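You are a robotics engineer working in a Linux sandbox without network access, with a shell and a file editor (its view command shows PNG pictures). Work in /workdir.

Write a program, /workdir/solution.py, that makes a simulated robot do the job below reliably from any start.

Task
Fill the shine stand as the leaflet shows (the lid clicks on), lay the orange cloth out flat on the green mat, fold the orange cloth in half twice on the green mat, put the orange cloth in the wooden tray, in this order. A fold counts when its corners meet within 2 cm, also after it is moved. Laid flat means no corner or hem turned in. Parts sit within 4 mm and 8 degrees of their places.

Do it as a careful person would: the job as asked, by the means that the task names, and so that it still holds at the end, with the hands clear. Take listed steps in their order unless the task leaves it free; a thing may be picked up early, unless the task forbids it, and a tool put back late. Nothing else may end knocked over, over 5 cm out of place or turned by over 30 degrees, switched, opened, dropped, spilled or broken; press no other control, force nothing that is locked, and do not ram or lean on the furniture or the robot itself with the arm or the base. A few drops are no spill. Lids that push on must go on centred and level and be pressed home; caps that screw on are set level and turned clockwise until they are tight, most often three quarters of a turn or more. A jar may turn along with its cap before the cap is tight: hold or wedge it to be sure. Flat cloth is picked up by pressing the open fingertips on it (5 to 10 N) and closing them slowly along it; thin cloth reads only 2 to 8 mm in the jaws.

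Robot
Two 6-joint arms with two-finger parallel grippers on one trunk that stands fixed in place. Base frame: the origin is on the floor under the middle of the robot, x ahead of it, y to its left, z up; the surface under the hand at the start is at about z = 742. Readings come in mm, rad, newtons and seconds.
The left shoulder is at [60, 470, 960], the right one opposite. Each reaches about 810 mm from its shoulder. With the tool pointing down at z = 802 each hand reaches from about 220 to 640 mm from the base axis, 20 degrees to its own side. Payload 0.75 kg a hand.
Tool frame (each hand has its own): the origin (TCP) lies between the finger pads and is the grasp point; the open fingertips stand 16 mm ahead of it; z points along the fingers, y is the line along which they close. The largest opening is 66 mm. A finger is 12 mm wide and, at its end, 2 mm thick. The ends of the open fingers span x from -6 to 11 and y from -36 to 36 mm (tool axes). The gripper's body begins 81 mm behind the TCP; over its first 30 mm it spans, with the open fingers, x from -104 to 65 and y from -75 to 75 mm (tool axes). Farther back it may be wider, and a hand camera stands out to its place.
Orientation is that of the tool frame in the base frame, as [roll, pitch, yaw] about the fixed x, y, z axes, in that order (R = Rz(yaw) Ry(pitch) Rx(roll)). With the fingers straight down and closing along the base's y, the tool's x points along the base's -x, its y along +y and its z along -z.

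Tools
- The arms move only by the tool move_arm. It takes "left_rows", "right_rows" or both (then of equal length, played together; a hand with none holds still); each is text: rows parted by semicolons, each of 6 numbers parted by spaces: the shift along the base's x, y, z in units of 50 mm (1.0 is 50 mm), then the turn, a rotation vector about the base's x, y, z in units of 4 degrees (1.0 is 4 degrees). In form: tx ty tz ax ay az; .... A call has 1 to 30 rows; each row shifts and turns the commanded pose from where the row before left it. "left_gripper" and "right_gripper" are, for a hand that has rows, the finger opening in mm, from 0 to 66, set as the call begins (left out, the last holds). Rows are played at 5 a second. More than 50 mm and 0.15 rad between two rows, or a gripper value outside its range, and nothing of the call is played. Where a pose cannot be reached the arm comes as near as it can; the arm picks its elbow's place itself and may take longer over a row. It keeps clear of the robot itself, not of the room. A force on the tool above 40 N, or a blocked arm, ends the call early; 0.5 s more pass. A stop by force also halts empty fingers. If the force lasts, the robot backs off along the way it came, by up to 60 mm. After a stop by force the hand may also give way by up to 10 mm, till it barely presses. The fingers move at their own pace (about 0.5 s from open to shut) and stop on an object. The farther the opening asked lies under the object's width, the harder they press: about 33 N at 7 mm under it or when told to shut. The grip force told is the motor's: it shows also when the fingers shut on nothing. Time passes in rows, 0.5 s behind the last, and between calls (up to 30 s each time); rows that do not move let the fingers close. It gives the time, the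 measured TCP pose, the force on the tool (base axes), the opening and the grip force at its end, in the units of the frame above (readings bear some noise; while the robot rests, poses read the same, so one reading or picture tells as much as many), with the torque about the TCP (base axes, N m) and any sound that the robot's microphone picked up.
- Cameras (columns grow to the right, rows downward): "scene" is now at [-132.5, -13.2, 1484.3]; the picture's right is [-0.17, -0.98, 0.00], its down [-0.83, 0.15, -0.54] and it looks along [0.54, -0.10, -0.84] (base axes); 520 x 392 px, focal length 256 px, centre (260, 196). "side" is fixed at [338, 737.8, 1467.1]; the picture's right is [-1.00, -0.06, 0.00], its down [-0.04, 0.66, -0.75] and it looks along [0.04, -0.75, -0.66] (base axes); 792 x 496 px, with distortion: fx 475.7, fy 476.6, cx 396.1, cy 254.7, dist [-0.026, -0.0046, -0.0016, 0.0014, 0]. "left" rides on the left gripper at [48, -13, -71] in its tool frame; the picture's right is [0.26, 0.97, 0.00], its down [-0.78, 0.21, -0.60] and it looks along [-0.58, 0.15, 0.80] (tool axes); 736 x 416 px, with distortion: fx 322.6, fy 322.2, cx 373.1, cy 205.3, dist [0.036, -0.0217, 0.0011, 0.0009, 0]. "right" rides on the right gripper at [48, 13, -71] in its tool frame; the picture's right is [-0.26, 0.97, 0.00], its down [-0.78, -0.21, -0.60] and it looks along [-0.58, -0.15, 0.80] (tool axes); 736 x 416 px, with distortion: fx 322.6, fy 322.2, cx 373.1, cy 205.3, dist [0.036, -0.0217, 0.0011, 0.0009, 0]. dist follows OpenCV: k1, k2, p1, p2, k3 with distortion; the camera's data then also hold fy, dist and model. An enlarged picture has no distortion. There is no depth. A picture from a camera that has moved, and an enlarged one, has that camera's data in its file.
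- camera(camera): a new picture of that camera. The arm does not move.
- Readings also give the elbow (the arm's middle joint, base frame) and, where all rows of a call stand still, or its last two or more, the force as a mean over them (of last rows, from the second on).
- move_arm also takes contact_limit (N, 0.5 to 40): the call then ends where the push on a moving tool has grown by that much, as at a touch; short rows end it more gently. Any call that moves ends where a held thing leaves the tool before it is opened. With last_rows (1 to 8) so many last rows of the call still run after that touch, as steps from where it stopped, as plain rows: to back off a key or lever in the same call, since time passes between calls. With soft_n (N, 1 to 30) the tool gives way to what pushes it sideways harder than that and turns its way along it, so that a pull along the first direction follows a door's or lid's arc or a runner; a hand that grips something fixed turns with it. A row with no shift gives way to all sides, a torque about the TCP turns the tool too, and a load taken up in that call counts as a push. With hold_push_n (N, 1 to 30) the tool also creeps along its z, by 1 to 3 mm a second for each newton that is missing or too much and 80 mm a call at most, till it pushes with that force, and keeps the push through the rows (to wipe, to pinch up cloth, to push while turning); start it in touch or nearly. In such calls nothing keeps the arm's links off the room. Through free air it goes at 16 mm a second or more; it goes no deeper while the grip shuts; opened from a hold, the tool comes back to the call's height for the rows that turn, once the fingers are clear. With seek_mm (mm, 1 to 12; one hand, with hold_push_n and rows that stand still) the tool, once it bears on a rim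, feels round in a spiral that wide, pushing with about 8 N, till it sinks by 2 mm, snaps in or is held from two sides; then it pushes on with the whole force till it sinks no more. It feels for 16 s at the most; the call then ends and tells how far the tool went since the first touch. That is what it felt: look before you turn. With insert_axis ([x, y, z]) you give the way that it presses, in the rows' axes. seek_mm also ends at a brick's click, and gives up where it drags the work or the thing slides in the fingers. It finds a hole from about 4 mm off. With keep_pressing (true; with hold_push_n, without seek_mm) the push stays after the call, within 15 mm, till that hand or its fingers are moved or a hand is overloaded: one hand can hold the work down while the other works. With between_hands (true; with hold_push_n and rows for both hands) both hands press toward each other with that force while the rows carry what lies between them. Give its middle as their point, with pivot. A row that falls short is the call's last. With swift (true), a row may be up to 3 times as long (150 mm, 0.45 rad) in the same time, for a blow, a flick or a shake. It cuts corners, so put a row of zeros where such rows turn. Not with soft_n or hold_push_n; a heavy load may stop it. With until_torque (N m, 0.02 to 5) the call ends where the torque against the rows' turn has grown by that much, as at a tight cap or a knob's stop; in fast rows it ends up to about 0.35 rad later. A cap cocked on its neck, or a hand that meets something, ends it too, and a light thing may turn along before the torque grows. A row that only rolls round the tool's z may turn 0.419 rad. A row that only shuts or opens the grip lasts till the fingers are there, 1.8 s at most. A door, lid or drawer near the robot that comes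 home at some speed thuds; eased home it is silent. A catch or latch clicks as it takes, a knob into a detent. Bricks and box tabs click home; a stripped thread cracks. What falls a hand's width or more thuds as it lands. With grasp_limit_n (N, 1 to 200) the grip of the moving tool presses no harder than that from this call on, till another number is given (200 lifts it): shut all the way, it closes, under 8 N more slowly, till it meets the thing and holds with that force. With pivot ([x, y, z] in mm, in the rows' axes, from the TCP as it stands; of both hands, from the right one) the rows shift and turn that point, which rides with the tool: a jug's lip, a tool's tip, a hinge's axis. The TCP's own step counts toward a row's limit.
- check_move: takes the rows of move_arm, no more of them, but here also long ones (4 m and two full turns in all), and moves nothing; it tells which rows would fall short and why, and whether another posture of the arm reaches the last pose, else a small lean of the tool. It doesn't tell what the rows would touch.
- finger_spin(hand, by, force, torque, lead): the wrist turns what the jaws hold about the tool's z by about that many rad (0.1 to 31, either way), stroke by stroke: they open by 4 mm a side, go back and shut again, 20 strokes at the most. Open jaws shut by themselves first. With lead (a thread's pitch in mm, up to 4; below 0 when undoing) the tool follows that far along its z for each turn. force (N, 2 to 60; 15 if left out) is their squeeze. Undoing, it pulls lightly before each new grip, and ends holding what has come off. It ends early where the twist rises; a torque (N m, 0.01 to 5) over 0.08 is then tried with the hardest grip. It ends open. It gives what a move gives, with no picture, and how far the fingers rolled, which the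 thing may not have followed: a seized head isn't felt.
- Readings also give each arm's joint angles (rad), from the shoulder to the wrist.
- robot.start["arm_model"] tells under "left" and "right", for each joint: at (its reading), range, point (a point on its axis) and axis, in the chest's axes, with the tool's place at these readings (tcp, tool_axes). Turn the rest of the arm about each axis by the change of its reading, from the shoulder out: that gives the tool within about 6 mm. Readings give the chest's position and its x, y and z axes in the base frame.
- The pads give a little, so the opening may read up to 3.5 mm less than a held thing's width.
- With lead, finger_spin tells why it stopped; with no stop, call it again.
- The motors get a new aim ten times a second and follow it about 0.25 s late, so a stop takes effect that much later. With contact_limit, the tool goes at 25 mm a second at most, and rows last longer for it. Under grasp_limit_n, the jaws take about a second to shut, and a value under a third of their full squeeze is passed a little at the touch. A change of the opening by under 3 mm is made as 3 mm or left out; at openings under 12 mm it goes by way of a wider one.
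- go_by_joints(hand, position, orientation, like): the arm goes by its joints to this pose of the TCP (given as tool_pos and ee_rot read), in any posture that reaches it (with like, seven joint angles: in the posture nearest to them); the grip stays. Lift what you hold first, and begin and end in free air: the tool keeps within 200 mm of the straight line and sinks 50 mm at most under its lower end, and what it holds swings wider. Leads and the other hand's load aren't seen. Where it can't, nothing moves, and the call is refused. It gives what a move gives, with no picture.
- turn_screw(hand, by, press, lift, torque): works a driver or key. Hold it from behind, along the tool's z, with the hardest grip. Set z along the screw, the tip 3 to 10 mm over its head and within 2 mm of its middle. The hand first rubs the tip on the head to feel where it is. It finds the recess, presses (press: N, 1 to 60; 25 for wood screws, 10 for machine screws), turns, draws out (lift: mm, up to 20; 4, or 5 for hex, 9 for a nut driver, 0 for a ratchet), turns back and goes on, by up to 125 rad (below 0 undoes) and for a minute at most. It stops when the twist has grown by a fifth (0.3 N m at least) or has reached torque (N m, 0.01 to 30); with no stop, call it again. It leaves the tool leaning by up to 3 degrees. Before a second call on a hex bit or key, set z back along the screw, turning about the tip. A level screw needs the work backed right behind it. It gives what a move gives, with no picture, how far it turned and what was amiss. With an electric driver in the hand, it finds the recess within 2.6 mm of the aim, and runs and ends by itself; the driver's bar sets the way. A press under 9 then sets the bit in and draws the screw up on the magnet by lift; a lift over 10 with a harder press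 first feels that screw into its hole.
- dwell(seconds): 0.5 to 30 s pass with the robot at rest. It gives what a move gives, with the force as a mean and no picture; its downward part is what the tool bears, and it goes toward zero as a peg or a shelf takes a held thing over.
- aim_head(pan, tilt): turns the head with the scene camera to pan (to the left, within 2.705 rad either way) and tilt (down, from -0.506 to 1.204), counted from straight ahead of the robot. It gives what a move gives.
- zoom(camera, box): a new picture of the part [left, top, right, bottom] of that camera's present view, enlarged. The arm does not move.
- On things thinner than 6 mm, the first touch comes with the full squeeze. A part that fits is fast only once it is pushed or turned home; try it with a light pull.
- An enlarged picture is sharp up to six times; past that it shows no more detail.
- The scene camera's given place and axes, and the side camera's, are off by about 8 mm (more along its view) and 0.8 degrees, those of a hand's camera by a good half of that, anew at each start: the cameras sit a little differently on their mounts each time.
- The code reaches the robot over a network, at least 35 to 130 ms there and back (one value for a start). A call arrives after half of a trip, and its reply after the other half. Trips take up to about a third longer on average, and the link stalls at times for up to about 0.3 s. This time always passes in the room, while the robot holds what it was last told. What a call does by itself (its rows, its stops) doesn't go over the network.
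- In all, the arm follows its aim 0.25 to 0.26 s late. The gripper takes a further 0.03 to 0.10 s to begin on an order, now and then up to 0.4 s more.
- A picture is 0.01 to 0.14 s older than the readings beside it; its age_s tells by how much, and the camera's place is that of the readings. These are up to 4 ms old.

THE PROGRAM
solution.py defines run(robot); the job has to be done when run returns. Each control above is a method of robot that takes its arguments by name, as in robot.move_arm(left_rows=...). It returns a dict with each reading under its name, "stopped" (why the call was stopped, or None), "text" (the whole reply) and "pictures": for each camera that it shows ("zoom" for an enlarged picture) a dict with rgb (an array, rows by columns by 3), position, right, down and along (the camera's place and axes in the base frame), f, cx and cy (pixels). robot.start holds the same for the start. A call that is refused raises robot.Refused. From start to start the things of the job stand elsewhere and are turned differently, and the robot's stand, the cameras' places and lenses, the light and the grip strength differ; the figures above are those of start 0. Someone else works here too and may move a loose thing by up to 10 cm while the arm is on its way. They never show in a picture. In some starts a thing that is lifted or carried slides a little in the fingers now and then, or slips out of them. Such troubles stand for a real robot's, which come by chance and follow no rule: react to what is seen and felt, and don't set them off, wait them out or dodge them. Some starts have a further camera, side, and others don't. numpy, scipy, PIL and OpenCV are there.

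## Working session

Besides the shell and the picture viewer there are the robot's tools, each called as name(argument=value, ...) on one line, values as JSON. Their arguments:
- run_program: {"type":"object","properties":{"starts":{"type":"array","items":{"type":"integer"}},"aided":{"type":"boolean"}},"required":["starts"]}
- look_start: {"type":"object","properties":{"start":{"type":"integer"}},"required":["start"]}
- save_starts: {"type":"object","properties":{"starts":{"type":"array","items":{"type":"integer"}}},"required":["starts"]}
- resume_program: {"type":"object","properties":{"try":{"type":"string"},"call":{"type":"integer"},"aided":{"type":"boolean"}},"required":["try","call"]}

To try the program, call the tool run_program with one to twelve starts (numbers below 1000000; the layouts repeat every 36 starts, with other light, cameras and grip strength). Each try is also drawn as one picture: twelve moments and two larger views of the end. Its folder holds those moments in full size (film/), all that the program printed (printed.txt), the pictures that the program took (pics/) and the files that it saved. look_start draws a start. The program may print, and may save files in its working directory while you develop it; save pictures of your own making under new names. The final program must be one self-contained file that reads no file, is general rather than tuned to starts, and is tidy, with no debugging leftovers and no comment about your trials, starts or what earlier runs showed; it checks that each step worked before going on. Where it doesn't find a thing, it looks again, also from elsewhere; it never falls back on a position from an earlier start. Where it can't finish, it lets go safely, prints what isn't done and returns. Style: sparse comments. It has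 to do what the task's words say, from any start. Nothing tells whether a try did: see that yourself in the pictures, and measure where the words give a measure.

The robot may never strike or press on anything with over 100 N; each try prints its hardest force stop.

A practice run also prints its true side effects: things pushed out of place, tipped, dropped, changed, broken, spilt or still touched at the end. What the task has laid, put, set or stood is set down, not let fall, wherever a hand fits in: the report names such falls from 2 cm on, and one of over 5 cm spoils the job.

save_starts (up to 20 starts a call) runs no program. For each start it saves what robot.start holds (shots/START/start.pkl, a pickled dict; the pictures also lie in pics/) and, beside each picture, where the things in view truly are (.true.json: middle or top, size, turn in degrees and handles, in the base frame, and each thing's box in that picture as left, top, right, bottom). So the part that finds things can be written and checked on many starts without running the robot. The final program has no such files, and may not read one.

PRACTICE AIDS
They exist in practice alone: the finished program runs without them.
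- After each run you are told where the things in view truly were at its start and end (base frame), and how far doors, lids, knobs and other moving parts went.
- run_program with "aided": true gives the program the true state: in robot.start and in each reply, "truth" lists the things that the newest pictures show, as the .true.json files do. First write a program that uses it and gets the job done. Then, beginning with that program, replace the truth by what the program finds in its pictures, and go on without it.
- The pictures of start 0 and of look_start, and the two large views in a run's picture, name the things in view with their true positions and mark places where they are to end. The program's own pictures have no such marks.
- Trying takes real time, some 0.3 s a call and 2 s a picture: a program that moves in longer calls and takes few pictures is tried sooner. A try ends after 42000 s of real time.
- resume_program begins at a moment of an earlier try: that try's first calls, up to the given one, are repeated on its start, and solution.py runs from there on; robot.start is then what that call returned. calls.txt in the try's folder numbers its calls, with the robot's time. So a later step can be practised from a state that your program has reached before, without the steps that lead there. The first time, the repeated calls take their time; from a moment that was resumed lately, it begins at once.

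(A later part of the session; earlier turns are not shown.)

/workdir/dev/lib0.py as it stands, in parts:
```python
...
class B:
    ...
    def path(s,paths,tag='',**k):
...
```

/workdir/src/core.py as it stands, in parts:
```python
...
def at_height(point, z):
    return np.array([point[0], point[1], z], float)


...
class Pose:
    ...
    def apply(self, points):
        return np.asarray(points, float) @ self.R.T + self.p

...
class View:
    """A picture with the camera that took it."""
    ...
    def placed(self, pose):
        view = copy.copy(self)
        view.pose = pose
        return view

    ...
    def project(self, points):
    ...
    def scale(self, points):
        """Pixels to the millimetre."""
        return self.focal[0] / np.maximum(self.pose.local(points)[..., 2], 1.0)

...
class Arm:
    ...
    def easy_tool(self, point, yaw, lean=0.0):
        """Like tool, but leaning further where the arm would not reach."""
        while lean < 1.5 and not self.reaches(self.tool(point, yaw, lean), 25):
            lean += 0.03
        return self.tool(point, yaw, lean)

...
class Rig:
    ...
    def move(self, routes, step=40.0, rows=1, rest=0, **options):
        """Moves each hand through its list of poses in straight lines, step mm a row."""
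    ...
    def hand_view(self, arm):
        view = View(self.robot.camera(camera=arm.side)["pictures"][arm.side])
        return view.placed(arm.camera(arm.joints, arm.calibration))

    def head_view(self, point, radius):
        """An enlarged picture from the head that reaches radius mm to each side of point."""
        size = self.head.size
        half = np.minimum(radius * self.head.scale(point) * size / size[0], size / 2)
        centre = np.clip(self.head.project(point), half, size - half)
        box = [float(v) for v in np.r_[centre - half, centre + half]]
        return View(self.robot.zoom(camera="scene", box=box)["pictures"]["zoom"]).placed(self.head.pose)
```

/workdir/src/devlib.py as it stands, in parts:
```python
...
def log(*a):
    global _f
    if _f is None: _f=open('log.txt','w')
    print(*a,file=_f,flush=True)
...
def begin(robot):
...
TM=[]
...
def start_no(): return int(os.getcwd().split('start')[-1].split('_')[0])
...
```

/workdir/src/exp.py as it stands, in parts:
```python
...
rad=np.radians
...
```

```bash
cd /workdir && cat src/calib.py src/clear.py
```

```text
from core import *
from devlib import *

# ---------------------------------------------------------------- calibration on the mat

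MAT_HALF, GRID_PITCH, GRID_HALF = 220.0, 20.0, 200.0
# Outline of the fully open finger on the tool's +y side: tip, inner edge, outer edge.
FINGER_EDGES = [((7.5, 32.95, 16.28), (0.8, 32.88, 16.19), 6),
                ((-3.0, 33.32, 12.3), (-23.95, 39.18, -45.4), 14),
                ((13.51, 66.91, -28.37), (10.1, 36.56, 9.4), 14)]


def misfit(view, points, pixels, normals):
    return ((view.project(points) - pixels) * normals).sum(1)


def match_grid(view, mat, reach):
    """Finds the mat's printed lines within reach mm of where the view expects them."""
    lines = np.arange(-GRID_HALF, GRID_HALF + 1, GRID_PITCH)
    a, b = (v.ravel() for v in np.meshgrid(lines, np.r_[lines[:-1] + 6, lines[:-1] + 14]))
    points = mat.apply(np.r_[np.c_[a, b, 0 * a], np.c_[b, a, 0 * a]])
    tangents = np.repeat([mat.R[:, 1], mat.R[:, 0]], len(a), 0)
    pixels, normals = view.across(points, tangents)
    scale = np.abs(misfit(view, points + np.cross(tangents, UP), pixels, normals))
    green = cv2.morphologyEx((greenness(view.rgb) > 0.12).astype(np.uint8), cv2.MORPH_CLOSE, disc(2))
    light = np.log(view.rgb[..., :2].sum(2, dtype=np.float32) + 10)
    ridges = (blur(light, 0.8) - blur(light, 2.2)) * cv2.erode(green, disc(3))
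    offsets = np.arange(-30, 30.1, 0.5)
    scores = profiles(ridges, pixels, normals, offsets, (-3, -1.5, 0, 1.5, 3))
    scores[np.abs(offsets) > np.maximum(scale * reach, 1.6)[:, None]] = 0
    shift, height = peaks(scores, offsets)
    keep = (height > 0.015) & (scale > 0.4) & view.inside(pixels, 4) & (view.pose.local(points)[:, 2] > 20)
    return points[keep], (pixels + shift[:, None] * normals)[keep], normals[keep]


def fit_grid(view, mat, reaches):
    """The view moved to where the grid puts it, and the matches; None where they disagree."""
    for reach in reaches:
        found = match_grid(view, mat, reach)
        if len(found[0]) < 50:
            return None
        fit = solve(lambda x: np.r_[misfit(view.moved(x), *found), 0.02 * x / POSE_SCALE], np.zeros(6),
                    POSE_SCALE, loss="cauchy", f_scale=max(0.4, reach / 3))
        view = view.moved(fit.x)
    close = np.abs(misfit(view, *found)) < 0.8
    return (view, [column[close] for column in found]) if close.mean() > 0.75 else None


def green_square(view):
    mask = largest_blob(cv2.morphologyEx((greenness(view.rgb) > 0.17).astype(np.uint8), cv2.MORPH_CLOSE, disc(2)))
    if not mask.any():
        return None
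    centre, size, angle = cv2.minAreaRect(view.on_level(outline(mask), MAT_Z)[:, :2].astype(np.float32))
    if np.abs(np.array(size) / (2 * MAT_HALF) - 1).max() > 0.12:
        return None
    return Pose(at_height(centre, MAT_Z), rot_z(wrap(np.radians(angle), np.pi / 2)))


def find_mat(rig):
    """Finds the mat and corrects the head camera's pose on it."""
    for pan, tilt in ((-0.06, 0.88), (-0.15, 0.8), (0.1, 0.95), (-0.4, 0.88), (0.4, 0.88)):
        rig.take(rig.robot.aim_head(pan=pan, tilt=tilt))
        rig.take(rig.robot.dwell(seconds=0.5))
        rig.head = View(rig.robot.camera(camera="scene")["pictures"]["scene"])
        rough = green_square(rig.head)
        if rough is None:
            continue
        view = rig.head_view(rough.p - [25, 0, 0], 310)
        mat = green_square(view) or rough
        points, tangents = rectangle(np.zeros(3), MAT_HALF - 0.5, MAT_HALF - 0.5, 40)
        points, tangents = mat.apply(points), tangents @ mat.R.T
        for reach in (20, 5):
            pixels, normals = view.across(points, tangents)
            offsets = np.arange(-reach, reach + 0.1, 0.5)
            slopes = -np.gradient(profiles(greenness(view.rgb), pixels, normals, offsets), axis=1)
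            shift, height = peaks(slopes, offsets)
            keep = (height > 0.015) & view.inside(pixels, 3)
            found = points[keep], (pixels + shift[:, None] * normals)[keep], normals[keep]
            view = view.moved(solve(lambda x: np.r_[misfit(view.moved(x), *found), 0.02 * x / POSE_SCALE],
                                    np.zeros(6), POSE_SCALE, loss="cauchy").x)
        fit = fit_grid(view, mat, (5, 2))
        if fit:
            rig.head = rig.head.placed(fit[0].pose)
            return mat
    raise Trouble("the green mat was not found")


def align_by_colour(view, head, mat):
    """Moves a hand's view until its green falls where the head camera sees green."""
    small = cv2.resize(view.rgb, None, fx=0.125, fy=0.125, interpolation=cv2.INTER_AREA)
    coloured = np.ptp(small, axis=2) > 0.2 * small.max(2) + 6
    rows, columns = np.nonzero(cv2.erode(coloured.astype(np.uint8), np.ones((3, 3))))
    pixels = np.c_[columns, rows] * 8 + 3.5
    if len(pixels) < 100:
        return view
    near = (np.abs(mat.local(view.on_level(pixels, MAT_Z))[:, :2]) < MAT_HALF + np.array([40, 110])).all(1)
    if near.sum() < 100:
        return view
    pixels, seen = pixels[near], greenness(small)[rows, columns][near]
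    for width in (16, 6, 3):
        reference = blur(greenness(head.rgb), width * head.scale(mat.p))

        def residuals(x):
            error = sample(reference, head.project(view.moved(x).on_level(pixels, MAT_Z))) - seen
            return np.r_[(error - np.median(error)) / 0.1, x[:3] / 8, x[3:] / 0.1]

        view = view.moved(solve(residuals, np.zeros(6), 20 * POSE_SCALE).x)
    return view


def finger_edges(opening):
    points, tangents = join(segment(*edge) for edge in FINGER_EDGES)
    points = points + [0, opening / 2 - 33, 0]
    return np.r_[points, points * [1, -1, 1]], np.r_[tangents, tangents * [-1, 1, -1]]


def match_fingers(view, brightness, opening, reach):
    """Finds the dark fingers' edges; the view is given in the tool's frame."""
    points, tangents = finger_edges(opening)
    pixels, normals = view.across(points, tangents)
    offsets = np.arange(-reach, reach + 0.1, 0.5)
    shift, height = peaks(np.gradient(profiles(brightness, pixels, normals, offsets), axis=1), offsets)
    keep = (height > 2.5) & view.inside(pixels, 3)
    return points[keep], (pixels + shift[:, None] * normals)[keep], normals[keep]


def fit_arm(arm, shots, fingers=None):
    """Fits the arm's calibration to (joints, view, grid matches); returns each shot's misfit."""
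    def errors(x):
        return [misfit(view.placed(arm.camera(q, x)), *found) for q, view, found in shots]

    def residuals(x):
        parts = [error * 8 / np.sqrt(len(error)) for error in errors(x)] + [x / CALIBRATION_SPREAD * 0.5]
        if fingers is not None:
            parts.append(misfit(shots[0][1].placed(arm.mount(x)), *fingers))
        return np.concatenate(parts)

    arm.calibration = solve(residuals, arm.calibration, CALIBRATION_SPREAD / 10).x
    return np.array([np.median(np.abs(error)) for error in errors(arm.calibration)])


def calibrate_hands(rig, mat):
    """Learns where each hand and its camera truly are from pictures of the mat's grid."""
    # Place from the mat's middle, turn and lean in degrees.
    stations = {rig.left: [(-150, 240, 170, -50, 0), (-60, 230, 150, -95, 10), (50, 260, 160, -140, 10),
                           (20, 330, 190, -90, 0), (-190, 330, 180, -70, 20), (-200, 170, 150, 0, -5),
                           (-170, 130, 150, -50, 35), (-100, 200, 190, -70, 5), (-20, 240, 170, -110, 20),
                           (-180, 220, 200, -30, 10)],
                rig.right: [(-150, -160, 170, 30, 0), (-20, -170, 130, 90, 0), (100, -160, 140, 130, 25),
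                            (-90, -40, 150, 70, 40), (-200, 20, 150, -20, 0), (-200, -170, 130, -10, 20),
                            (-170, -220, 110, 50, -5), (-100, -200, 190, 60, 5), (20, -190, 170, 100, 20),
                            (-180, -140, 200, 20, 10)]}
    shots = {arm: [] for arm in rig.arms}
    pictures = {arm: [] for arm in rig.arms}
    pending = list(rig.arms)
    for index in range(len(stations[rig.left])):
        rig.move({arm: [arm.easy_tool(mat.p + stations[arm][index][:3], *np.radians(stations[arm][index][3:]))]
                  for arm in pending}, grip=66, rest=3)
        for arm in list(pending):
            view = rig.hand_view(arm)
            pictures[arm].append(view.rgb.max(2))
            fit = fit_grid(align_by_colour(view, rig.head, mat), mat, (9, 5, 2, 1))
            if fit:
                shots[arm].append((arm.joints, *fit))
                errors = fit_arm(arm, shots[arm])
                if len(errors) > 3 and errors.max() > 1.0:
                    del shots[arm][errors.argmax()]
        if index >= 6 and all(len(shots[arm]) >= 6 for arm in rig.arms):
            break
    for arm in rig.arms:
        if len(shots[arm]) < 4:
            raise Trouble("the %s hand could not be calibrated" % arm.side)
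        brightness = blur(np.mean(pictures[arm], 0), 0.7)
        for reach in (24, 10, 3):
            view = shots[arm][0][1].placed(arm.mount(arm.calibration))
            fingers = match_fingers(view, brightness, arm.opening, reach)
            errors = fit_arm(arm, shots[arm], fingers)
        log(arm.side, len(shots[arm]), errors.round(2), (arm.calibration / CALIBRATION_SPREAD).round(1), len(fingers[0]), np.median(np.abs(misfit(view, *fingers))).round(2))  # DEV
from core import *

# ---------------------------------------------------------------- clearance

class Solid:
    """An upright box with rounded upright edges, from the table to top; a cylinder if half is zero."""

    def __init__(self, pose, half, radius, top):
        self.pose, self.half, self.radius, self.top = pose, np.array(half, float), radius, top

    def distance(self, points):
        out = np.abs(self.pose.local(points)[:, :2]) - self.half
        side = norm(np.maximum(out, 0)) + np.minimum(out.max(1), 0) - self.radius
        above = points[:, 2] - self.top
        return np.where((side > 0) & (above > 0), np.hypot(side, above), np.maximum(side, above))


def post(point, radius, top):
    return Solid(Pose(point), (0, 0), radius, top)


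def block(low, high, pitch=14.0):
    axes = [np.linspace(a, b, int(np.ceil(abs(b - a) / pitch)) + 1) for a, b in zip(low, high)]
    return np.stack(np.meshgrid(*axes), -1).reshape(-1, 3)


HAND_BODY = np.concatenate([block((-38, -76, -112), (32, 76, -81)), block((-108, -24, -150), (-38, 24, -81)),
                            block((30, -30, -95), (66, 30, -58)), block((-40, -36, -220), (30, 36, -120), 24)])


def hand_points(opening):
    """Points on the hand, in the tool's frame."""
    finger = np.concatenate([block((-6 - 0.3 * (16 - z), 0, z), (11 + 0.06 * (16 - z), min(2.5 + 0.72 * (16 - z), 42), z), 7)
                             for z in (16, 11, 5, -2, -10, -20, -33, -48, -65)]) + [0, opening / 2, 0]
    return np.concatenate([finger, finger * [1, -1, 1], HAND_BODY])


def clearance(pose, solids, points):
    points = pose.apply(points)
    return min([solid.distance(points).min() for solid in solids], default=999.0)
```

```bash
cd /workdir && cat src/clothvis.py src/devlib.py src/exp.py solution.py
```

```text
from core import *
from calib import *

# ---------------------------------------------------------------- seeing the cloth

CLOTH_SIDE = 300.0


def chroma(rgb):
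    logs = np.log(blur(rgb, 0.8) + 8)
    return logs[..., :2] - logs[..., 1:]


def cloth_mask(view, mat):
    """Orange on the mat, and where it goes on past the mat's edge."""
    pixels = np.stack(np.meshgrid(*map(np.arange, view.size)), -1)
    beyond = np.abs(mat.local(view.on_level(pixels, MAT_Z))[..., :2]).max(-1) - MAT_HALF
    tint = chroma(view.rgb)
    red, light = tint[..., 0], blur(view.rgb[..., 0], 0.8)
    sure = cv2.erode(largest_blob((beyond < -4) & (red > 0.2) & (tint[..., 1] > 0.25)), disc(3)) > 0
    if sure.sum() < 200:
        return None
    cloth, bright = np.median(red[sure]), np.median(light[sure])
    rim = (beyond > 4) & (beyond < 14) & (light > 0.4 * bright)
    wood = np.percentile(red[rim], 40) if rim.any() else 0.4 * cloth
    green = (beyond < -4) & (red < -0.2)
    dull = np.median(light[green]) if green.any() else 0.3 * bright
    on_mat = (beyond < -1.5) & (red > 0.08) & ((light > (bright + dull) / 2) | (red > 0.6 * cloth))
    off_mat = (beyond < 90) & (red > 0.3 * wood + 0.7 * cloth) & (light > 0.75 * bright)
    mask = cv2.morphologyEx((on_mat | off_mat).astype(np.uint8), cv2.MORPH_OPEN, disc(1))
    labels = cv2.connectedComponents(mask)[1]
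    return ndimage.binary_fill_holes(labels == np.bincount(labels[sure & (mask > 0)]).argmax())


def even_outline(view, mask, z):
    """The mask's outline at height z, anticlockwise, a point to the millimetre."""
    points = view.on_level(ndimage.gaussian_filter1d(outline(mask), 0.8, axis=0, mode="wrap"), z)
    if cv2.contourArea(points[:, :2].astype(np.float32), True) < 0:
        points = points[::-1]
    points = np.r_[points, points[:1]]
    run = np.r_[0, np.cumsum(norm(np.diff(points, axis=0)))]
    return np.stack([np.interp(np.arange(0, run[-1]), run, column) for column in points.T], -1)


class Corner:
    """A corner of an outline, from straight lines fitted to either side of it."""

    def __init__(self, edge, index, span=32):
        self.index = index
        lines = []
        for side in (-1, 1):
            points = edge[(index + side * np.arange(6, span)) % len(edge), :2]
            direction = np.linalg.svd(points - points.mean(0))[2][0]
            lines.append((points.mean(0), direction * np.sign(direction @ (points[-1] - points[0]))))
        (a, u), (b, v) = lines
        self.angle = np.arccos(np.clip(u @ v, -1, 1))
        self.inward = heading(u + v)
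        meet = a + u * np.linalg.lstsq(np.c_[u, -v], b - a, rcond=None)[0][0]
        self.p = at_height(meet if norm(meet - edge[index, :2]) < 7 else edge[index], MAT_Z)
        self.bluntness = norm(meet - edge[index, :2])


class ClothShape:
    def __init__(self, view, mask, z=MAT_Z + 2):
        self.view, self.mask = view, mask
        self.edge = edge = even_outline(view, mask, z)
        flat = edge[:, :2].astype(np.float32)
        self.area = cv2.contourArea(flat)
        moments = cv2.moments(flat)
        self.centre = np.array([moments["m10"] / moments["m00"], moments["m01"] / moments["m00"], MAT_Z])
        before, after = unit(edge - np.roll(edge, 16, 0)), unit(np.roll(edge, -16, 0) - edge)
        turn = np.arctan2(np.cross(before, after)[:, 2], (before * after).sum(1))
        sharp = (turn == ndimage.maximum_filter1d(turn, 31, mode="wrap")) & (turn > 0.8)
        self.corners = [Corner(edge, index) for index in np.flatnonzero(sharp)]

    def box(self):
        """The smallest box round the cloth: its pose, turned least from the base's axes, and its sides."""
        centre, size, angle = cv2.minAreaRect(self.edge[:, :2].astype(np.float32))
        yaw = wrap(np.radians(angle), np.pi / 2)
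        swapped = abs(np.sin(np.radians(angle) - yaw)) > 0.5
        return Pose(at_height(centre, MAT_Z), rot_z(yaw)), np.array(size[::-1] if swapped else size)

    def extremes(self):
        """The outermost corners: near left, near right, far right, far left."""
        local = self.box()[0].local(self.edge)[:, :2]
        return [Corner(self.edge, (local @ way).argmax()) for way in ((-1, 1), (-1, -1), (1, -1), (1, 1))]


def see_cloth(rig, mat, point=None, radius=330):
    for _ in range(2):
        view = rig.head_view(mat.p - [25, 0, 0] if point is None else point, radius)
        mask = cloth_mask(view, mat)
        if mask is not None:
            return ClothShape(view, mask)
        point, radius = None, 450
    raise Trouble("the cloth was not found on the mat")
import os,pickle,time,sys
from core import *
np.set_printoptions(precision=1,suppress=True,linewidth=190)
class Proxy:
    "records every call, for offline work"
    def __init__(s,robot): s._r=robot; s.start=robot.start; s.Refused=robot.Refused; s.calls=[]; s.truth={t['name']:t for t in robot.start.get('truth',[])}
    def __getattr__(s,n):
        f=getattr(s._r,n)
        def g(**k):
            r=f(**k); s.calls.append((n,k,r))
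            if r.get('pictures'): s.truth.update({t['name']:t for t in r.get('truth',[])})
            if r['stopped']: log('STOPPED',len(s.calls),r['stopped'])
            for key in r:
                if 'sound' in key or 'hear' in key: log('SOUND',len(s.calls),key,r[key])
            return r
        return g
_f=None
def log(*a):
    global _f
    if _f is None: _f=open('log.txt','w')
    print(*a,file=_f,flush=True)
def save_state(rig,name,**extra):
    r=rig.robot; rig.robot=None
    pickle.dump((rig,extra),open(name+'.pkl','wb')); rig.robot=r; log('state',name,'at call',len(r.calls))
def load_state(robot,path):
    rig,extra=pickle.load(open(path,'rb')); rig.robot=robot; return rig,extra
def cloth_truth(rig,mat,tag=''):
    v=rig.head_view(mat.p-[25,0,0],310); t=rig.robot.truth['orange cloth']; c=np.array(t['own_corners'])
    log(tag,len(rig.robot.calls),'cloth',(c-at_height(mat.p,0)).astype(int).tolist(),t['lies_open'],t['top_z'],'sides',norm(c-np.roll(c,-1,0)))
    return c
def peek(rig,p,r=150):
    if 'side' not in SIDE: return
    v=SIDE['side']; c=v.project(p); h=r*v.scale(p)*np.array([1,.63])
    rig.robot.zoom(camera='side',box=[float(x) for x in np.r_[c-h,c+h]])
SIDE={}
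def side_init(rig):
    try: SIDE['side']=View(rig.robot.camera(camera='side')['pictures']['side'])
    except Exception as e: log('no side',e)
S6=[1,1,1,57,57,57]
def st(rig,tag,*arms):
    log(tag,len(rig.robot.calls),*[(a.side[0],a.aim.twist_to(a.pose)[:3].round(1).tolist(),'F',a.force.round(1).tolist(),'o',a.opening) for a in arms or rig.arms])
def begin(robot):
    from calib import find_mat,calibrate_hands
    robot=Proxy(robot); rig=Rig(robot); path='/workdir/cache/%d.pkl'%start_no()
    if os.path.exists(path):
        old,ex=pickle.load(open(path,'rb')); mat,tm=ex['mat'],ex['true_mat']; rig.head=old.head
        for a,b in zip(rig.arms,old.arms): a.calibration=b.calibration; a.lead=b.lead
        for arm in rig.arms: rig.jump(arm,arm.home)
        rig.take(robot.aim_head(pan=-0.06,tilt=0.88)); rig.take(robot.dwell(seconds=.5))
    else:
        for arm in rig.arms: rig.jump(arm,arm.home)
        mat=find_mat(rig); tm=np.array(robot.truth['green mat']['top'])
        calibrate_hands(rig,mat); rig.park(); save_state(rig,'cal',mat=mat,true_mat=tm)
    side_init(rig); TM.append(tm)
    return rig,mat
TM=[]
def resume(robot,path):
    rig,ex=load_state(Proxy(robot),'/workdir/runs/'+path+'.pkl'); TM.append(ex['true_mat']); side_init(rig); return rig,ex['mat']
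def checkpoint(rig,mat,name): save_state(rig,name,mat=mat,true_mat=TM[0])
def start_no(): return int(os.getcwd().split('start')[-1].split('_')[0])
def ctruth(rig,tag=''):
    t=rig.robot.truth.get('orange cloth')
    if not t or not TM: return
    c=np.array(t['own_corners'])-TM[0]
    log(tag,len(rig.robot.calls),'TRUE',c.astype(int).tolist(),t['lies_open'],t['top_z'],'sides',norm(c-np.roll(c,-1,0)))
    return c
from devlib import *
from calib import *
from clothvis import *
from clear import *
rad=np.radians
def tip_pose(arm,tip,yaw,tilt=0.,roll=0.):
    sg=np.sign(np.cos(yaw-arm.outward(tip)))
    while True:
        R=rot_z(yaw)@rot_y(-tilt)@rot([roll,0,0])@TOOL_DOWN
        low=max((-R@[x,0,16])[2] for x in(-3,9))
        p=Pose(at_height(tip-R@FINGERTIP,tip[2]+low),R)
        if arm.reaches(p,18) or abs(tilt)>.9: return p
        tilt+=.03*sg
def air_pose(arm,tip,yaw,lean=0.):
    while True:
        R=arm.tool(tip,yaw,lean).R; p=Pose(tip-R@FINGERTIP,R)
        if arm.reaches(p,22) or lean>1.5: return p
        lean+=.03
def pinch(rig,g,opening,force=7,look=False,**k):
    rig.move({a:[g[a].shifted(UP*max(18,min(110,a.aim.p[2]-g[a].p[2]))),g[a].shifted(UP*16)] for a in g},grip=opening)
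    rig.settle({a:g[a].shifted(UP*14) for a in g},2.5,2)
    rig.move({a:[g[a]] for a in g},step=5,free=False)
    rig.move({a:[g[a]] for a in g},rows=2,push=-UP*force); t=rig.reply['t']
    if look: peek(rig,list(g.values())[0].p-UP*8,60)
    rig.move({a:[g[a]] for a in g},push=-UP*force,grip=0,**{'rows':2,'grasp_limit_n':30,**k}); st(rig,'closed %.1fs'%(rig.reply['t']-t),*g)
    if look: peek(rig,list(g.values())[0].p-UP*8,60)
def corner_spot(c,yaw,opening,m):
    u,v=towards(c.inward+np.pi/4),towards(c.inward-np.pi/4); cl=towards(yaw+np.pi/2)
    return c.p+sum(w*(m+opening/2*abs(cl@w)) for w in(u,v))
def flatten(rig,mat,o=40,m=-4,side=16,w=254,far=170,swing=False):
    L,R=rig.arms
    for k in range(3):
        s=see_cloth(rig,mat); ctruth(rig,'start')
        cs=sorted([c for c in s.corners if c.angle<2 and c.bluntness<5],key=lambda c:c.p[0])
        pairs=[(a,b) for a in cs for b in cs if 230<(b.index-a.index)%len(s.edge)<340]
        a,b=min(pairs,key=lambda p:p[0].p[0]+p[1].p[0]-(p[0].p[1]-p[1].p[1]))
        g={}
        for arm,c,sg in((L,a,1),(R,b,-1)):
            h=c.inward+sg*np.pi/4
            g[arm]=tip_pose(arm,c.p+towards(h)*(m+o/2)+towards(h-sg*np.pi/2)*side+UP*1.5,h+sg*np.pi/2)
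        pinch(rig,g,o)
        ok=rig.move({a:[g[a].shifted(UP*40)] for a in g},step=15); st(rig,'lift')
        if ok and min(L.opening,R.opening)>1.2: break
        rig.move({a:[a.aim.shifted(UP*60)] for a in g},grip=36)
        for a in g: rig.jump(a,a.home)
    y=np.clip(-135-mat.p[1],-55,55); hang=340-m-o; near=-208+m+o
    def pair(x,z,w=w): return {a:air_pose(a,mat.apply([x,y+s*w/2,z]),s*rad(90)) for a,s in((L,1),(R,-1))}
    def low(x): return {a:tip_pose(a,mat.apply([x,y+s*w/2,1.5]),s*rad(90)) for a,s in((L,1),(R,-1))}
    def route(*ps): return {a:[p[a] for p in ps] for a in rig.arms}
    rig.move(route(pair(-40,200),pair(20,hang+45),pair(far,hang+42)),step=30,rest=7)
    rig.move(route(pair(far,hang+25),pair(far-60,hang-30),pair(near+30,40),pair(near+5,12)),step=25)
    rig.move(route(low(near)),rows=2,free=False)
    rig.move(route(low(near)),push=-UP*3)
    rig.move(route(low(near-o/2-4)),grip=o+4,rows=2,push=-UP*3)
    rig.move(route(pair(near-o/2-4,100)),step=20); rig.park()
    s=see_cloth(rig,mat); ctruth(rig,'flat'); log([mat.local(c.p)[:2].round().tolist() for c in s.extremes()],s.area/102e3)
    return s


def fold(rig,mat,E,spots,length,xf,far_idx,o=40,m=-4,h=18,wide=26,brush=45,over=0,iron=0,z0=1.5):
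    """E: pose of the held edge (x = fold direction); spots: arm -> (point on edge, yaw)"""
    ex=E.R[:,0]; d=o+m; r=length/2-d-6; H=r+7
    pinch(rig,{a:tip_pose(a,p+ex*(m+o/2)+UP*z0,y) for a,(p,y) in spots.items()},o)
    mid=np.mean([p for p,_ in spots.values()],0)
    def route(*xz): return {a:[air_pose(a,p+unit(mid-p)*2+ex*x+UP*z,y) for x,z in xz] for a,(p,y) in spots.items()}
    xh=xf-(length-d)+.43*H
    rig.move(route((16,30),((16+xh)/2,H*.7),(xh,H)),step=20); st(rig,'pulled'); ctruth2(rig,mid,'pulled')
    rig.move(route((xf-d-r,H)),step=20); rig.head_view(mid+ex*120,230); c=ctruth(rig,'apex')
    xe=np.mean([(mat.apply(c[k])-mid)@ex for k in far_idx]); log('far',xf,xe); xe+=over-d
    rig.move(route((xe-.6*r,.8*H),(xe-.3*r,.56*H),(xe-.09*r,.3*H),(xe,h)),step=15); st(rig,'over'); rig.head_view(mid+ex*120,200); ctruth(rig,'over')
    rig.move(route((xe,h)),grip=wide,rows=1)
    rig.move(route((xe+brush,h)),step=10)
    if iron:
        ctruth2(rig,mid,'brushed'); rig.robot.dwell(seconds=5); ctruth2(rig,mid,'5s')
        g={a:[tip_pose(a,p+ex*(xe+d-8+wide/2)+UP*iron,y)] for a,(p,y) in spots.items()}
        rig.move(g,step=5,free=False); rig.move(g,rows=5,push=-UP*5); ctruth2(rig,mid,'iron')
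    rig.move({a:[a.aim.shifted(UP*80)] for a in spots},step=20); rig.park()
def ctruth2(rig,p,tag): peek(rig,p+UP*50,220); return ctruth(rig,tag)
def fold1(rig,mat,s,**k):
    L,R=rig.arms; nl,nr,fr,fl=s.extremes(); E=Pose((nl.p+nr.p)/2,rot_z(heading(nl.p-nr.p)-np.pi/2)); ey=E.R[:,1]
    xf=max(mat.p[0]-200,300)+168-E.p[0]
    fold(rig,mat,E,{L:(nl.p-ey*16,E.yaw+rad(90)),R:(nr.p+ey*16,E.yaw-rad(90))},350,xf,(0,1),**k)
    s=see_cloth(rig,mat,E.apply([xf-85,0,0]),200); ctruth(rig,'fold1')
    return s
def fold2(rig,mat,s,near=26,**k):
    L,R=rig.arms; nl,nr,fr,fl=s.extremes(); box,size=s.box(); log(size,box.yaw*57); ex=box.R[:,0]
    E=Pose((nl.p+fl.p)/2,rot_z(box.yaw-np.pi/2))
    def on_edge(x):
        q=box.local(s.edge); q=q[(abs(q[:,0]-x)<5)&(q[:,1]>0)]; return at_height(box.apply([x,q[:,1].max(),0]),MAT_Z)
    fold(rig,mat,E,{L:(on_edge(box.local(nl.p)[0]+near),box.yaw+rad(180)),R:(on_edge(box.local(fl.p)[0]-22),box.yaw)},290,150,(1,2),z0=2.5,**k)
    s=see_cloth(rig,mat,E.apply([75,0,0]),150); ctruth(rig,'fold2')
    return s
def tray(rig,mat,s,o3=44,yaw=0,ins=20,z=38,**_):
    R=rig.right; box,size=s.box(); T=Pose(mat.apply([-30,-350,3]),mat.R); c=s.extremes()[2].p
    cl=towards(box.yaw+rad(90+yaw))
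    a=c+cl*(o3/2-4)-box.R[:,0]*ins
    pinch(rig,{R:tip_pose(R,a+UP*3,box.yaw+rad(yaw))},o3)
    r=[a+UP*15,at_height(T.apply([20,190,0]),MAT_Z+20),T.apply([20,140,z]),T.apply([25,30,z]),T.apply([50,-30,z-10]),T.apply([80,-58,12])]
    r=[air_pose(R,p,T.yaw+rad(yaw+y)) for p,y in zip(r,(0,-30,-30,-30,-20,-10))]
    rig.move({R:r[:3]},step=20); st(rig,'mid',R); ctruth2(rig,R.aim.p-UP*60+[0,70,0],'rim')
    rig.move({R:r[3:4]},step=20); ctruth2(rig,R.aim.p-UP*60+[0,70,0],'in')
    rig.move({R:r[4:]},step=20)
    rig.move({R:[R.aim]},grip=40,rows=2)
    rig.move({R:[R.aim.shifted(UP*70)]},step=20); rig.move({R:[R.tool([200,-650,1000],-.5)]})
    rig.head_view(T.p,170); ctruth(rig,'tray')
import sys; sys.path.insert(0,'/workdir/src')
from exp import *
def run(robot):
    rig,mat=resume(robot,'014_start14/fold2'); L,R=rig.arms
    s=see_cloth(rig,mat,mat.apply([-50,20,0]),150); ctruth(rig,'fold2')
    box,size=s.box(); T=Pose(mat.apply([-30,-350,3]),mat.R); c=mat.apply([31,-60,0]); ex,ey=box.R[:,0],box.R[:,1]
    rig.move({L:[L.tool([150,700,1000],1.)]})
    I=c+ey*46-ex*22; z=36
    def g(o):
        roll=min(np.arcsin(min(1,3.5/max(o,1))),.16)
        return tip_pose(R,I-ey*o/2+UP*(3.5-o/2*np.sin(roll)),box.yaw,0,roll)
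    rig.move({R:[g(52).shifted(UP*100),g(52).shifted(UP*25)]},grip=52); rig.settle({R:g(52).shifted(UP*22)},2.5,2)
    rig.move({R:[g(52)]},step=5,free=False); rig.move({R:[g(52)]},rows=2,push=-UP*7); st(rig,'press',R); rig.head_view(I-ey*15,55); ctruth(rig)
    for o in (42,32,22,13,0):
        rig.move({R:[g(max(o,6))]},push=-UP*7,grip=o,grasp_limit_n=30); st(rig,str(o),R)
        if o in (32,13,0): rig.head_view(I-ey*15,55); ctruth(rig)
    a=I
    r=[a+UP*12,at_height(T.apply([0,190,0]),MAT_Z+15),T.apply([-5,135,z]),T.apply([-5,40,z]),T.apply([10,-40,z-10]),T.apply([75,-58,12])]
    r=[air_pose(R,p,T.yaw+rad(y)) for p,y in zip(r,(0,-30,-40,-40,-30,-10))]
    rig.move({R:r[:3]},step=20); st(rig,'mid',R); ctruth2(rig,R.aim.p-UP*90+[0,70,0],'rim')
    rig.move({R:r[3:4]},step=20); ctruth2(rig,R.aim.p-UP*90+[0,70,0],'in')
    rig.move({R:r[4:]},step=20)
    rig.move({R:[R.aim]},grip=40,rows=2)
    rig.move({R:[R.aim.shifted(UP*70)]},step=20); rig.park(R)
    rig.head_view(T.p,170); ctruth(rig,'tray')
```

```bash
cd /workdir && ls runs runs/016_start14 runs/016_start14/pics dev shots/0 shots/0/pics; cat runs/016_start14/log.txt; cat shots/0/pics/*scene*.true.json; nproc; free -g
```

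```text
dev:
__pycache__
a1.py
a2.py
a3.py
a4.py
a5.py
a6.py
a7.py
a8.py
a9.py
kin.py
lib0.py
logs.sh
mont.py
show.sh
vis.py

runs:
002_start0
003_start0
004_start0
004_start1
004_start5
005_start0
005_start13
006_start0
006_start8
007_start0
008_start0
008_start1
008_start14
008_start2
008_start3
008_start6
009_start0
010_start0
010_start1
010_start14
010_start2
011_start0
011_start1
011_start14
011_start2
012_start0
012_start1
012_start14
012_start2
012_start3
012_start6
013_start14
014_start0
014_start1
014_start14
015_start14
016_start14

runs/016_start14:
calls.txt
film
film.png
log.txt
pics
printed.txt
solution.py

runs/016_start14/pics:
083_zoom.json
083_zoom.png
084_side.json
084_side.png
085_zoom.json
085_zoom.png
092_zoom.json
092_zoom.png
096_zoom.json
096_zoom.png
099_zoom.json
099_zoom.png
101_zoom.json
101_zoom.png
104_zoom.json
104_zoom.png
106_zoom.json
106_zoom.png
112_zoom.json
112_zoom.png

shots/0:
pics
start.pkl

shots/0/pics:
000_left.json
000_left.png
000_left.true.json
000_right.json
000_right.png
000_right.true.json
000_scene.json
000_scene.png
000_scene.true.json
000_side.json
000_side.png
000_side.true.json
fold2 2 TRUE [[35, -39, 23], [29, -52, 1], [29, -62, 5], [31, -53, 18]] 0.26 767.0 sides [26.2 10.8 15.9 15.4]
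press 7 ('r', [0.2, -0.1, -0.5], 'F', [2.4, -0.3, 8.1], 'o', 52.0)
 8 TRUE [[35, -40, 22], [30, -51, 1], [30, -61, 4], [32, -50, 20]] 0.26 767.0 sides [24.2 10.4 19.5 10.6]
42 9 ('r', [0.4, -1.8, -0.5], 'F', [-5.1, -4.9, 9.9], 'o', 41.6)
32 10 ('r', [1.2, -1.7, -0.4], 'F', [-0.9, -1.3, 9.5], 'o', 31.7)
 11 TRUE [[34, -31, 29], [28, -48, 1], [26, -54, 8], [30, -35, 30]] 0.26 772.0 sides [33.3  9.4 29.3  5.7]
22 12 ('r', [1.1, -3.2, -0.1], 'F', [4.3, 3.1, 2.3], 'o', 21.8)
13 13 ('r', [1.5, -5.8, -0.2], 'F', [-4.8, -6.0, 9.6], 'o', 13.0)
 14 TRUE [[35, -22, 34], [27, -36, 1], [28, -34, 4], [32, -26, 31]] 0.25 776.0 sides [36.7  3.7 28.4  5.8]
0 15 ('r', [2.7, -5.3, -0.1], 'F', [-4.0, -6.6, 12.0], 'o', 8.1)
 16 TRUE [[37, -22, 34], [28, -30, 3], [29, -27, 6], [34, -25, 33]] 0.24 776.0 sides [33.3  4.4 27.5  4.4]
mid 17 ('r', [1.1, 2.4, 1.5], 'F', [4.5, 1.6, -3.1], 'o', 4.4)
rim 18 TRUE [[-11, -228, 72], [-34, -230, 37], [-23, -225, 44], [-18, -226, 72]] 0.23 814.0 sides [41.9 14.  28.5  7.3]
in 20 TRUE [[-10, -327, 71], [-23, -326, 34], [-22, -324, 43], [-17, -325, 72]] 0.23 814.0 sides [39.2  9.3 29.4  7.3]
tray 25 TRUE [[66, -445, 29], [56, -424, 8], [52, -444, 5], [57, -447, 29]] 0.26 783.0 sides [31.3 20.6 24.7  9.2]
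{"time_s": 0.0, "things": [{"name": "small wax tin", "centre": [300.0, 303.0, 754.0], "size": [52.0, 52.0, 29.0], "yaw": -103.0, "tilt": 0, "foot_top_z": [740.0, 769.0], "box": [128, 211, 148, 229]}, {"name": "white lotion bottle", "centre": [324.0, 372.0, 775.0], "size": [32.0, 32.0, 70.0], "yaw": -62.0, "tilt": 0, "foot_top_z": [740.0, 810.0], "box": [105, 206, 124, 223]}, {"name": "red shine brush", "centre": [318.0, 179.0, 755.0], "size": [110.0, 35.0, 30.0], "yaw": 57.0, "tilt": 0, "foot_top_z": [740.0, 770.0], "box": [160, 198, 194, 219]}, {"name": "dauber", "centre": [405.0, 330.0, 797.0], "size": [26.0, 26.0, 106.0], "yaw": -90.0, "tilt": 0, "foot_top_z": [744.0, 850.0], "box": [115, 174, 132, 194]}, {"name": "blue tin lid", "centre": [480.0, 353.0, 745.0], "size": [54.0, 54.0, 10.0], "yaw": -23.0, "tilt": 0, "foot_top_z": [740.0, 750.0], "box": [123, 173, 137, 186]}, {"name": "orange cloth", "centre": [514.0, -100.0, 753.0], "corners": [[376.0, -146.0, 743.0], [636.0, -200.0, 743.0], [658.0, -77.0, 752.0], [396.0, 55.0, 743.0]], "top_z": 783.0, "own_corners": [[633.0, -42.0, 745.0], [636.0, -200.0, 743.0], [414.0, -211.0, 743.0], [396.0, 55.0, 743.0]], "lies_open": 0.52, "box": [215, 130, 287, 192]}, {"name": "green mat", "top": [495.0, -100.0, 742.0], "size": [436.0, 436.0], "yaw": -90.0}, {"name": "wooden tray", "top": [465.0, -450.0, 745.0], "size": [214.0, 242.0], "yaw": -90.0}, {"name": "steel shank", "centre": [355.0, 450.0, 762.0], "size": [76.0, 12.0, 4.0], "yaw": 0.0, "tilt": 0, "foot_top_z": [760.0, 764.0], "box": [88, 201, 95, 222]}]}2
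               total        used        free      shared  buff/cache   available
Mem:               3           0           3           0           0           3
Swap:              0           0           0
```

View /workdir/start0/pics/000_side.png

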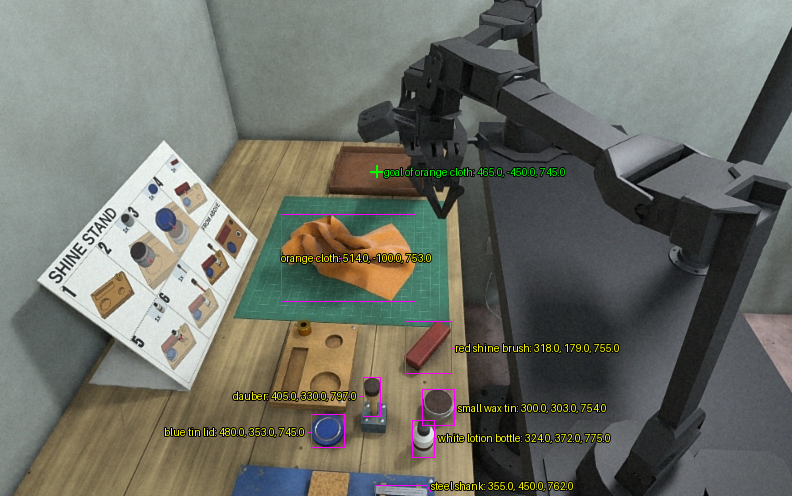

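```bash
cd /workdir && df -h . | tail -1 && cp solution.py dev/tray016.py && cat > solution.py <<'E'
import sys; sys.path.insert(0,'/workdir/src')
from exp import *
def run(robot):
    rig,mat=begin(robot); L,R=rig.arms; D={}
    D['head']=rig.head_view(mat.apply([-70,360,20]),280)
    D['stand']=rig.head_view(mat.apply([25,330,15]),150)
    D['tray']=rig.head_view(mat.apply([-30,-350,15]),230)
    for k,s in enumerate([(-200,400,230,-20,-20),(-70,480,230,-90,0),(0,340,150,-30,0),(25,370,150,-90,0)]):
        rig.move({L:[L.easy_tool(mat.p+s[:3],*rad(s[3:]))]},rest=3,grip=66); D['h%d'%k]=rig.hand_view(L)
    T={n:dict(t,p=mat.apply(np.array(t['centre'])-TM[0])) for n,t in rig.robot.truth.items() if 'centre' in t}
    if start_no() in (0,1,3):
        for n in ('small wax tin','white lotion bottle','red shine brush','dauber','blue tin lid'):
            rig.move({L:[L.easy_tool(at_height(T[n]['p']+[0,50,0],885),rad(-90))]},rest=3); v=D[n]=rig.hand_view(L)
            c=v.project(T[n]['p']); h=75*v.scale(T[n]['p'])*np.array([1,416/736])
            D['z'+n]=View(rig.robot.zoom(camera='left',box=[float(x) for x in np.r_[c-h,c+h]])['pictures']['zoom']).placed(v.pose)
    pickle.dump((D,T,mat),open('data.pkl','wb')); log(L.limits*57.3)
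E
```

```text
/dev/vda        252G  2.1G   80G   3% /
```

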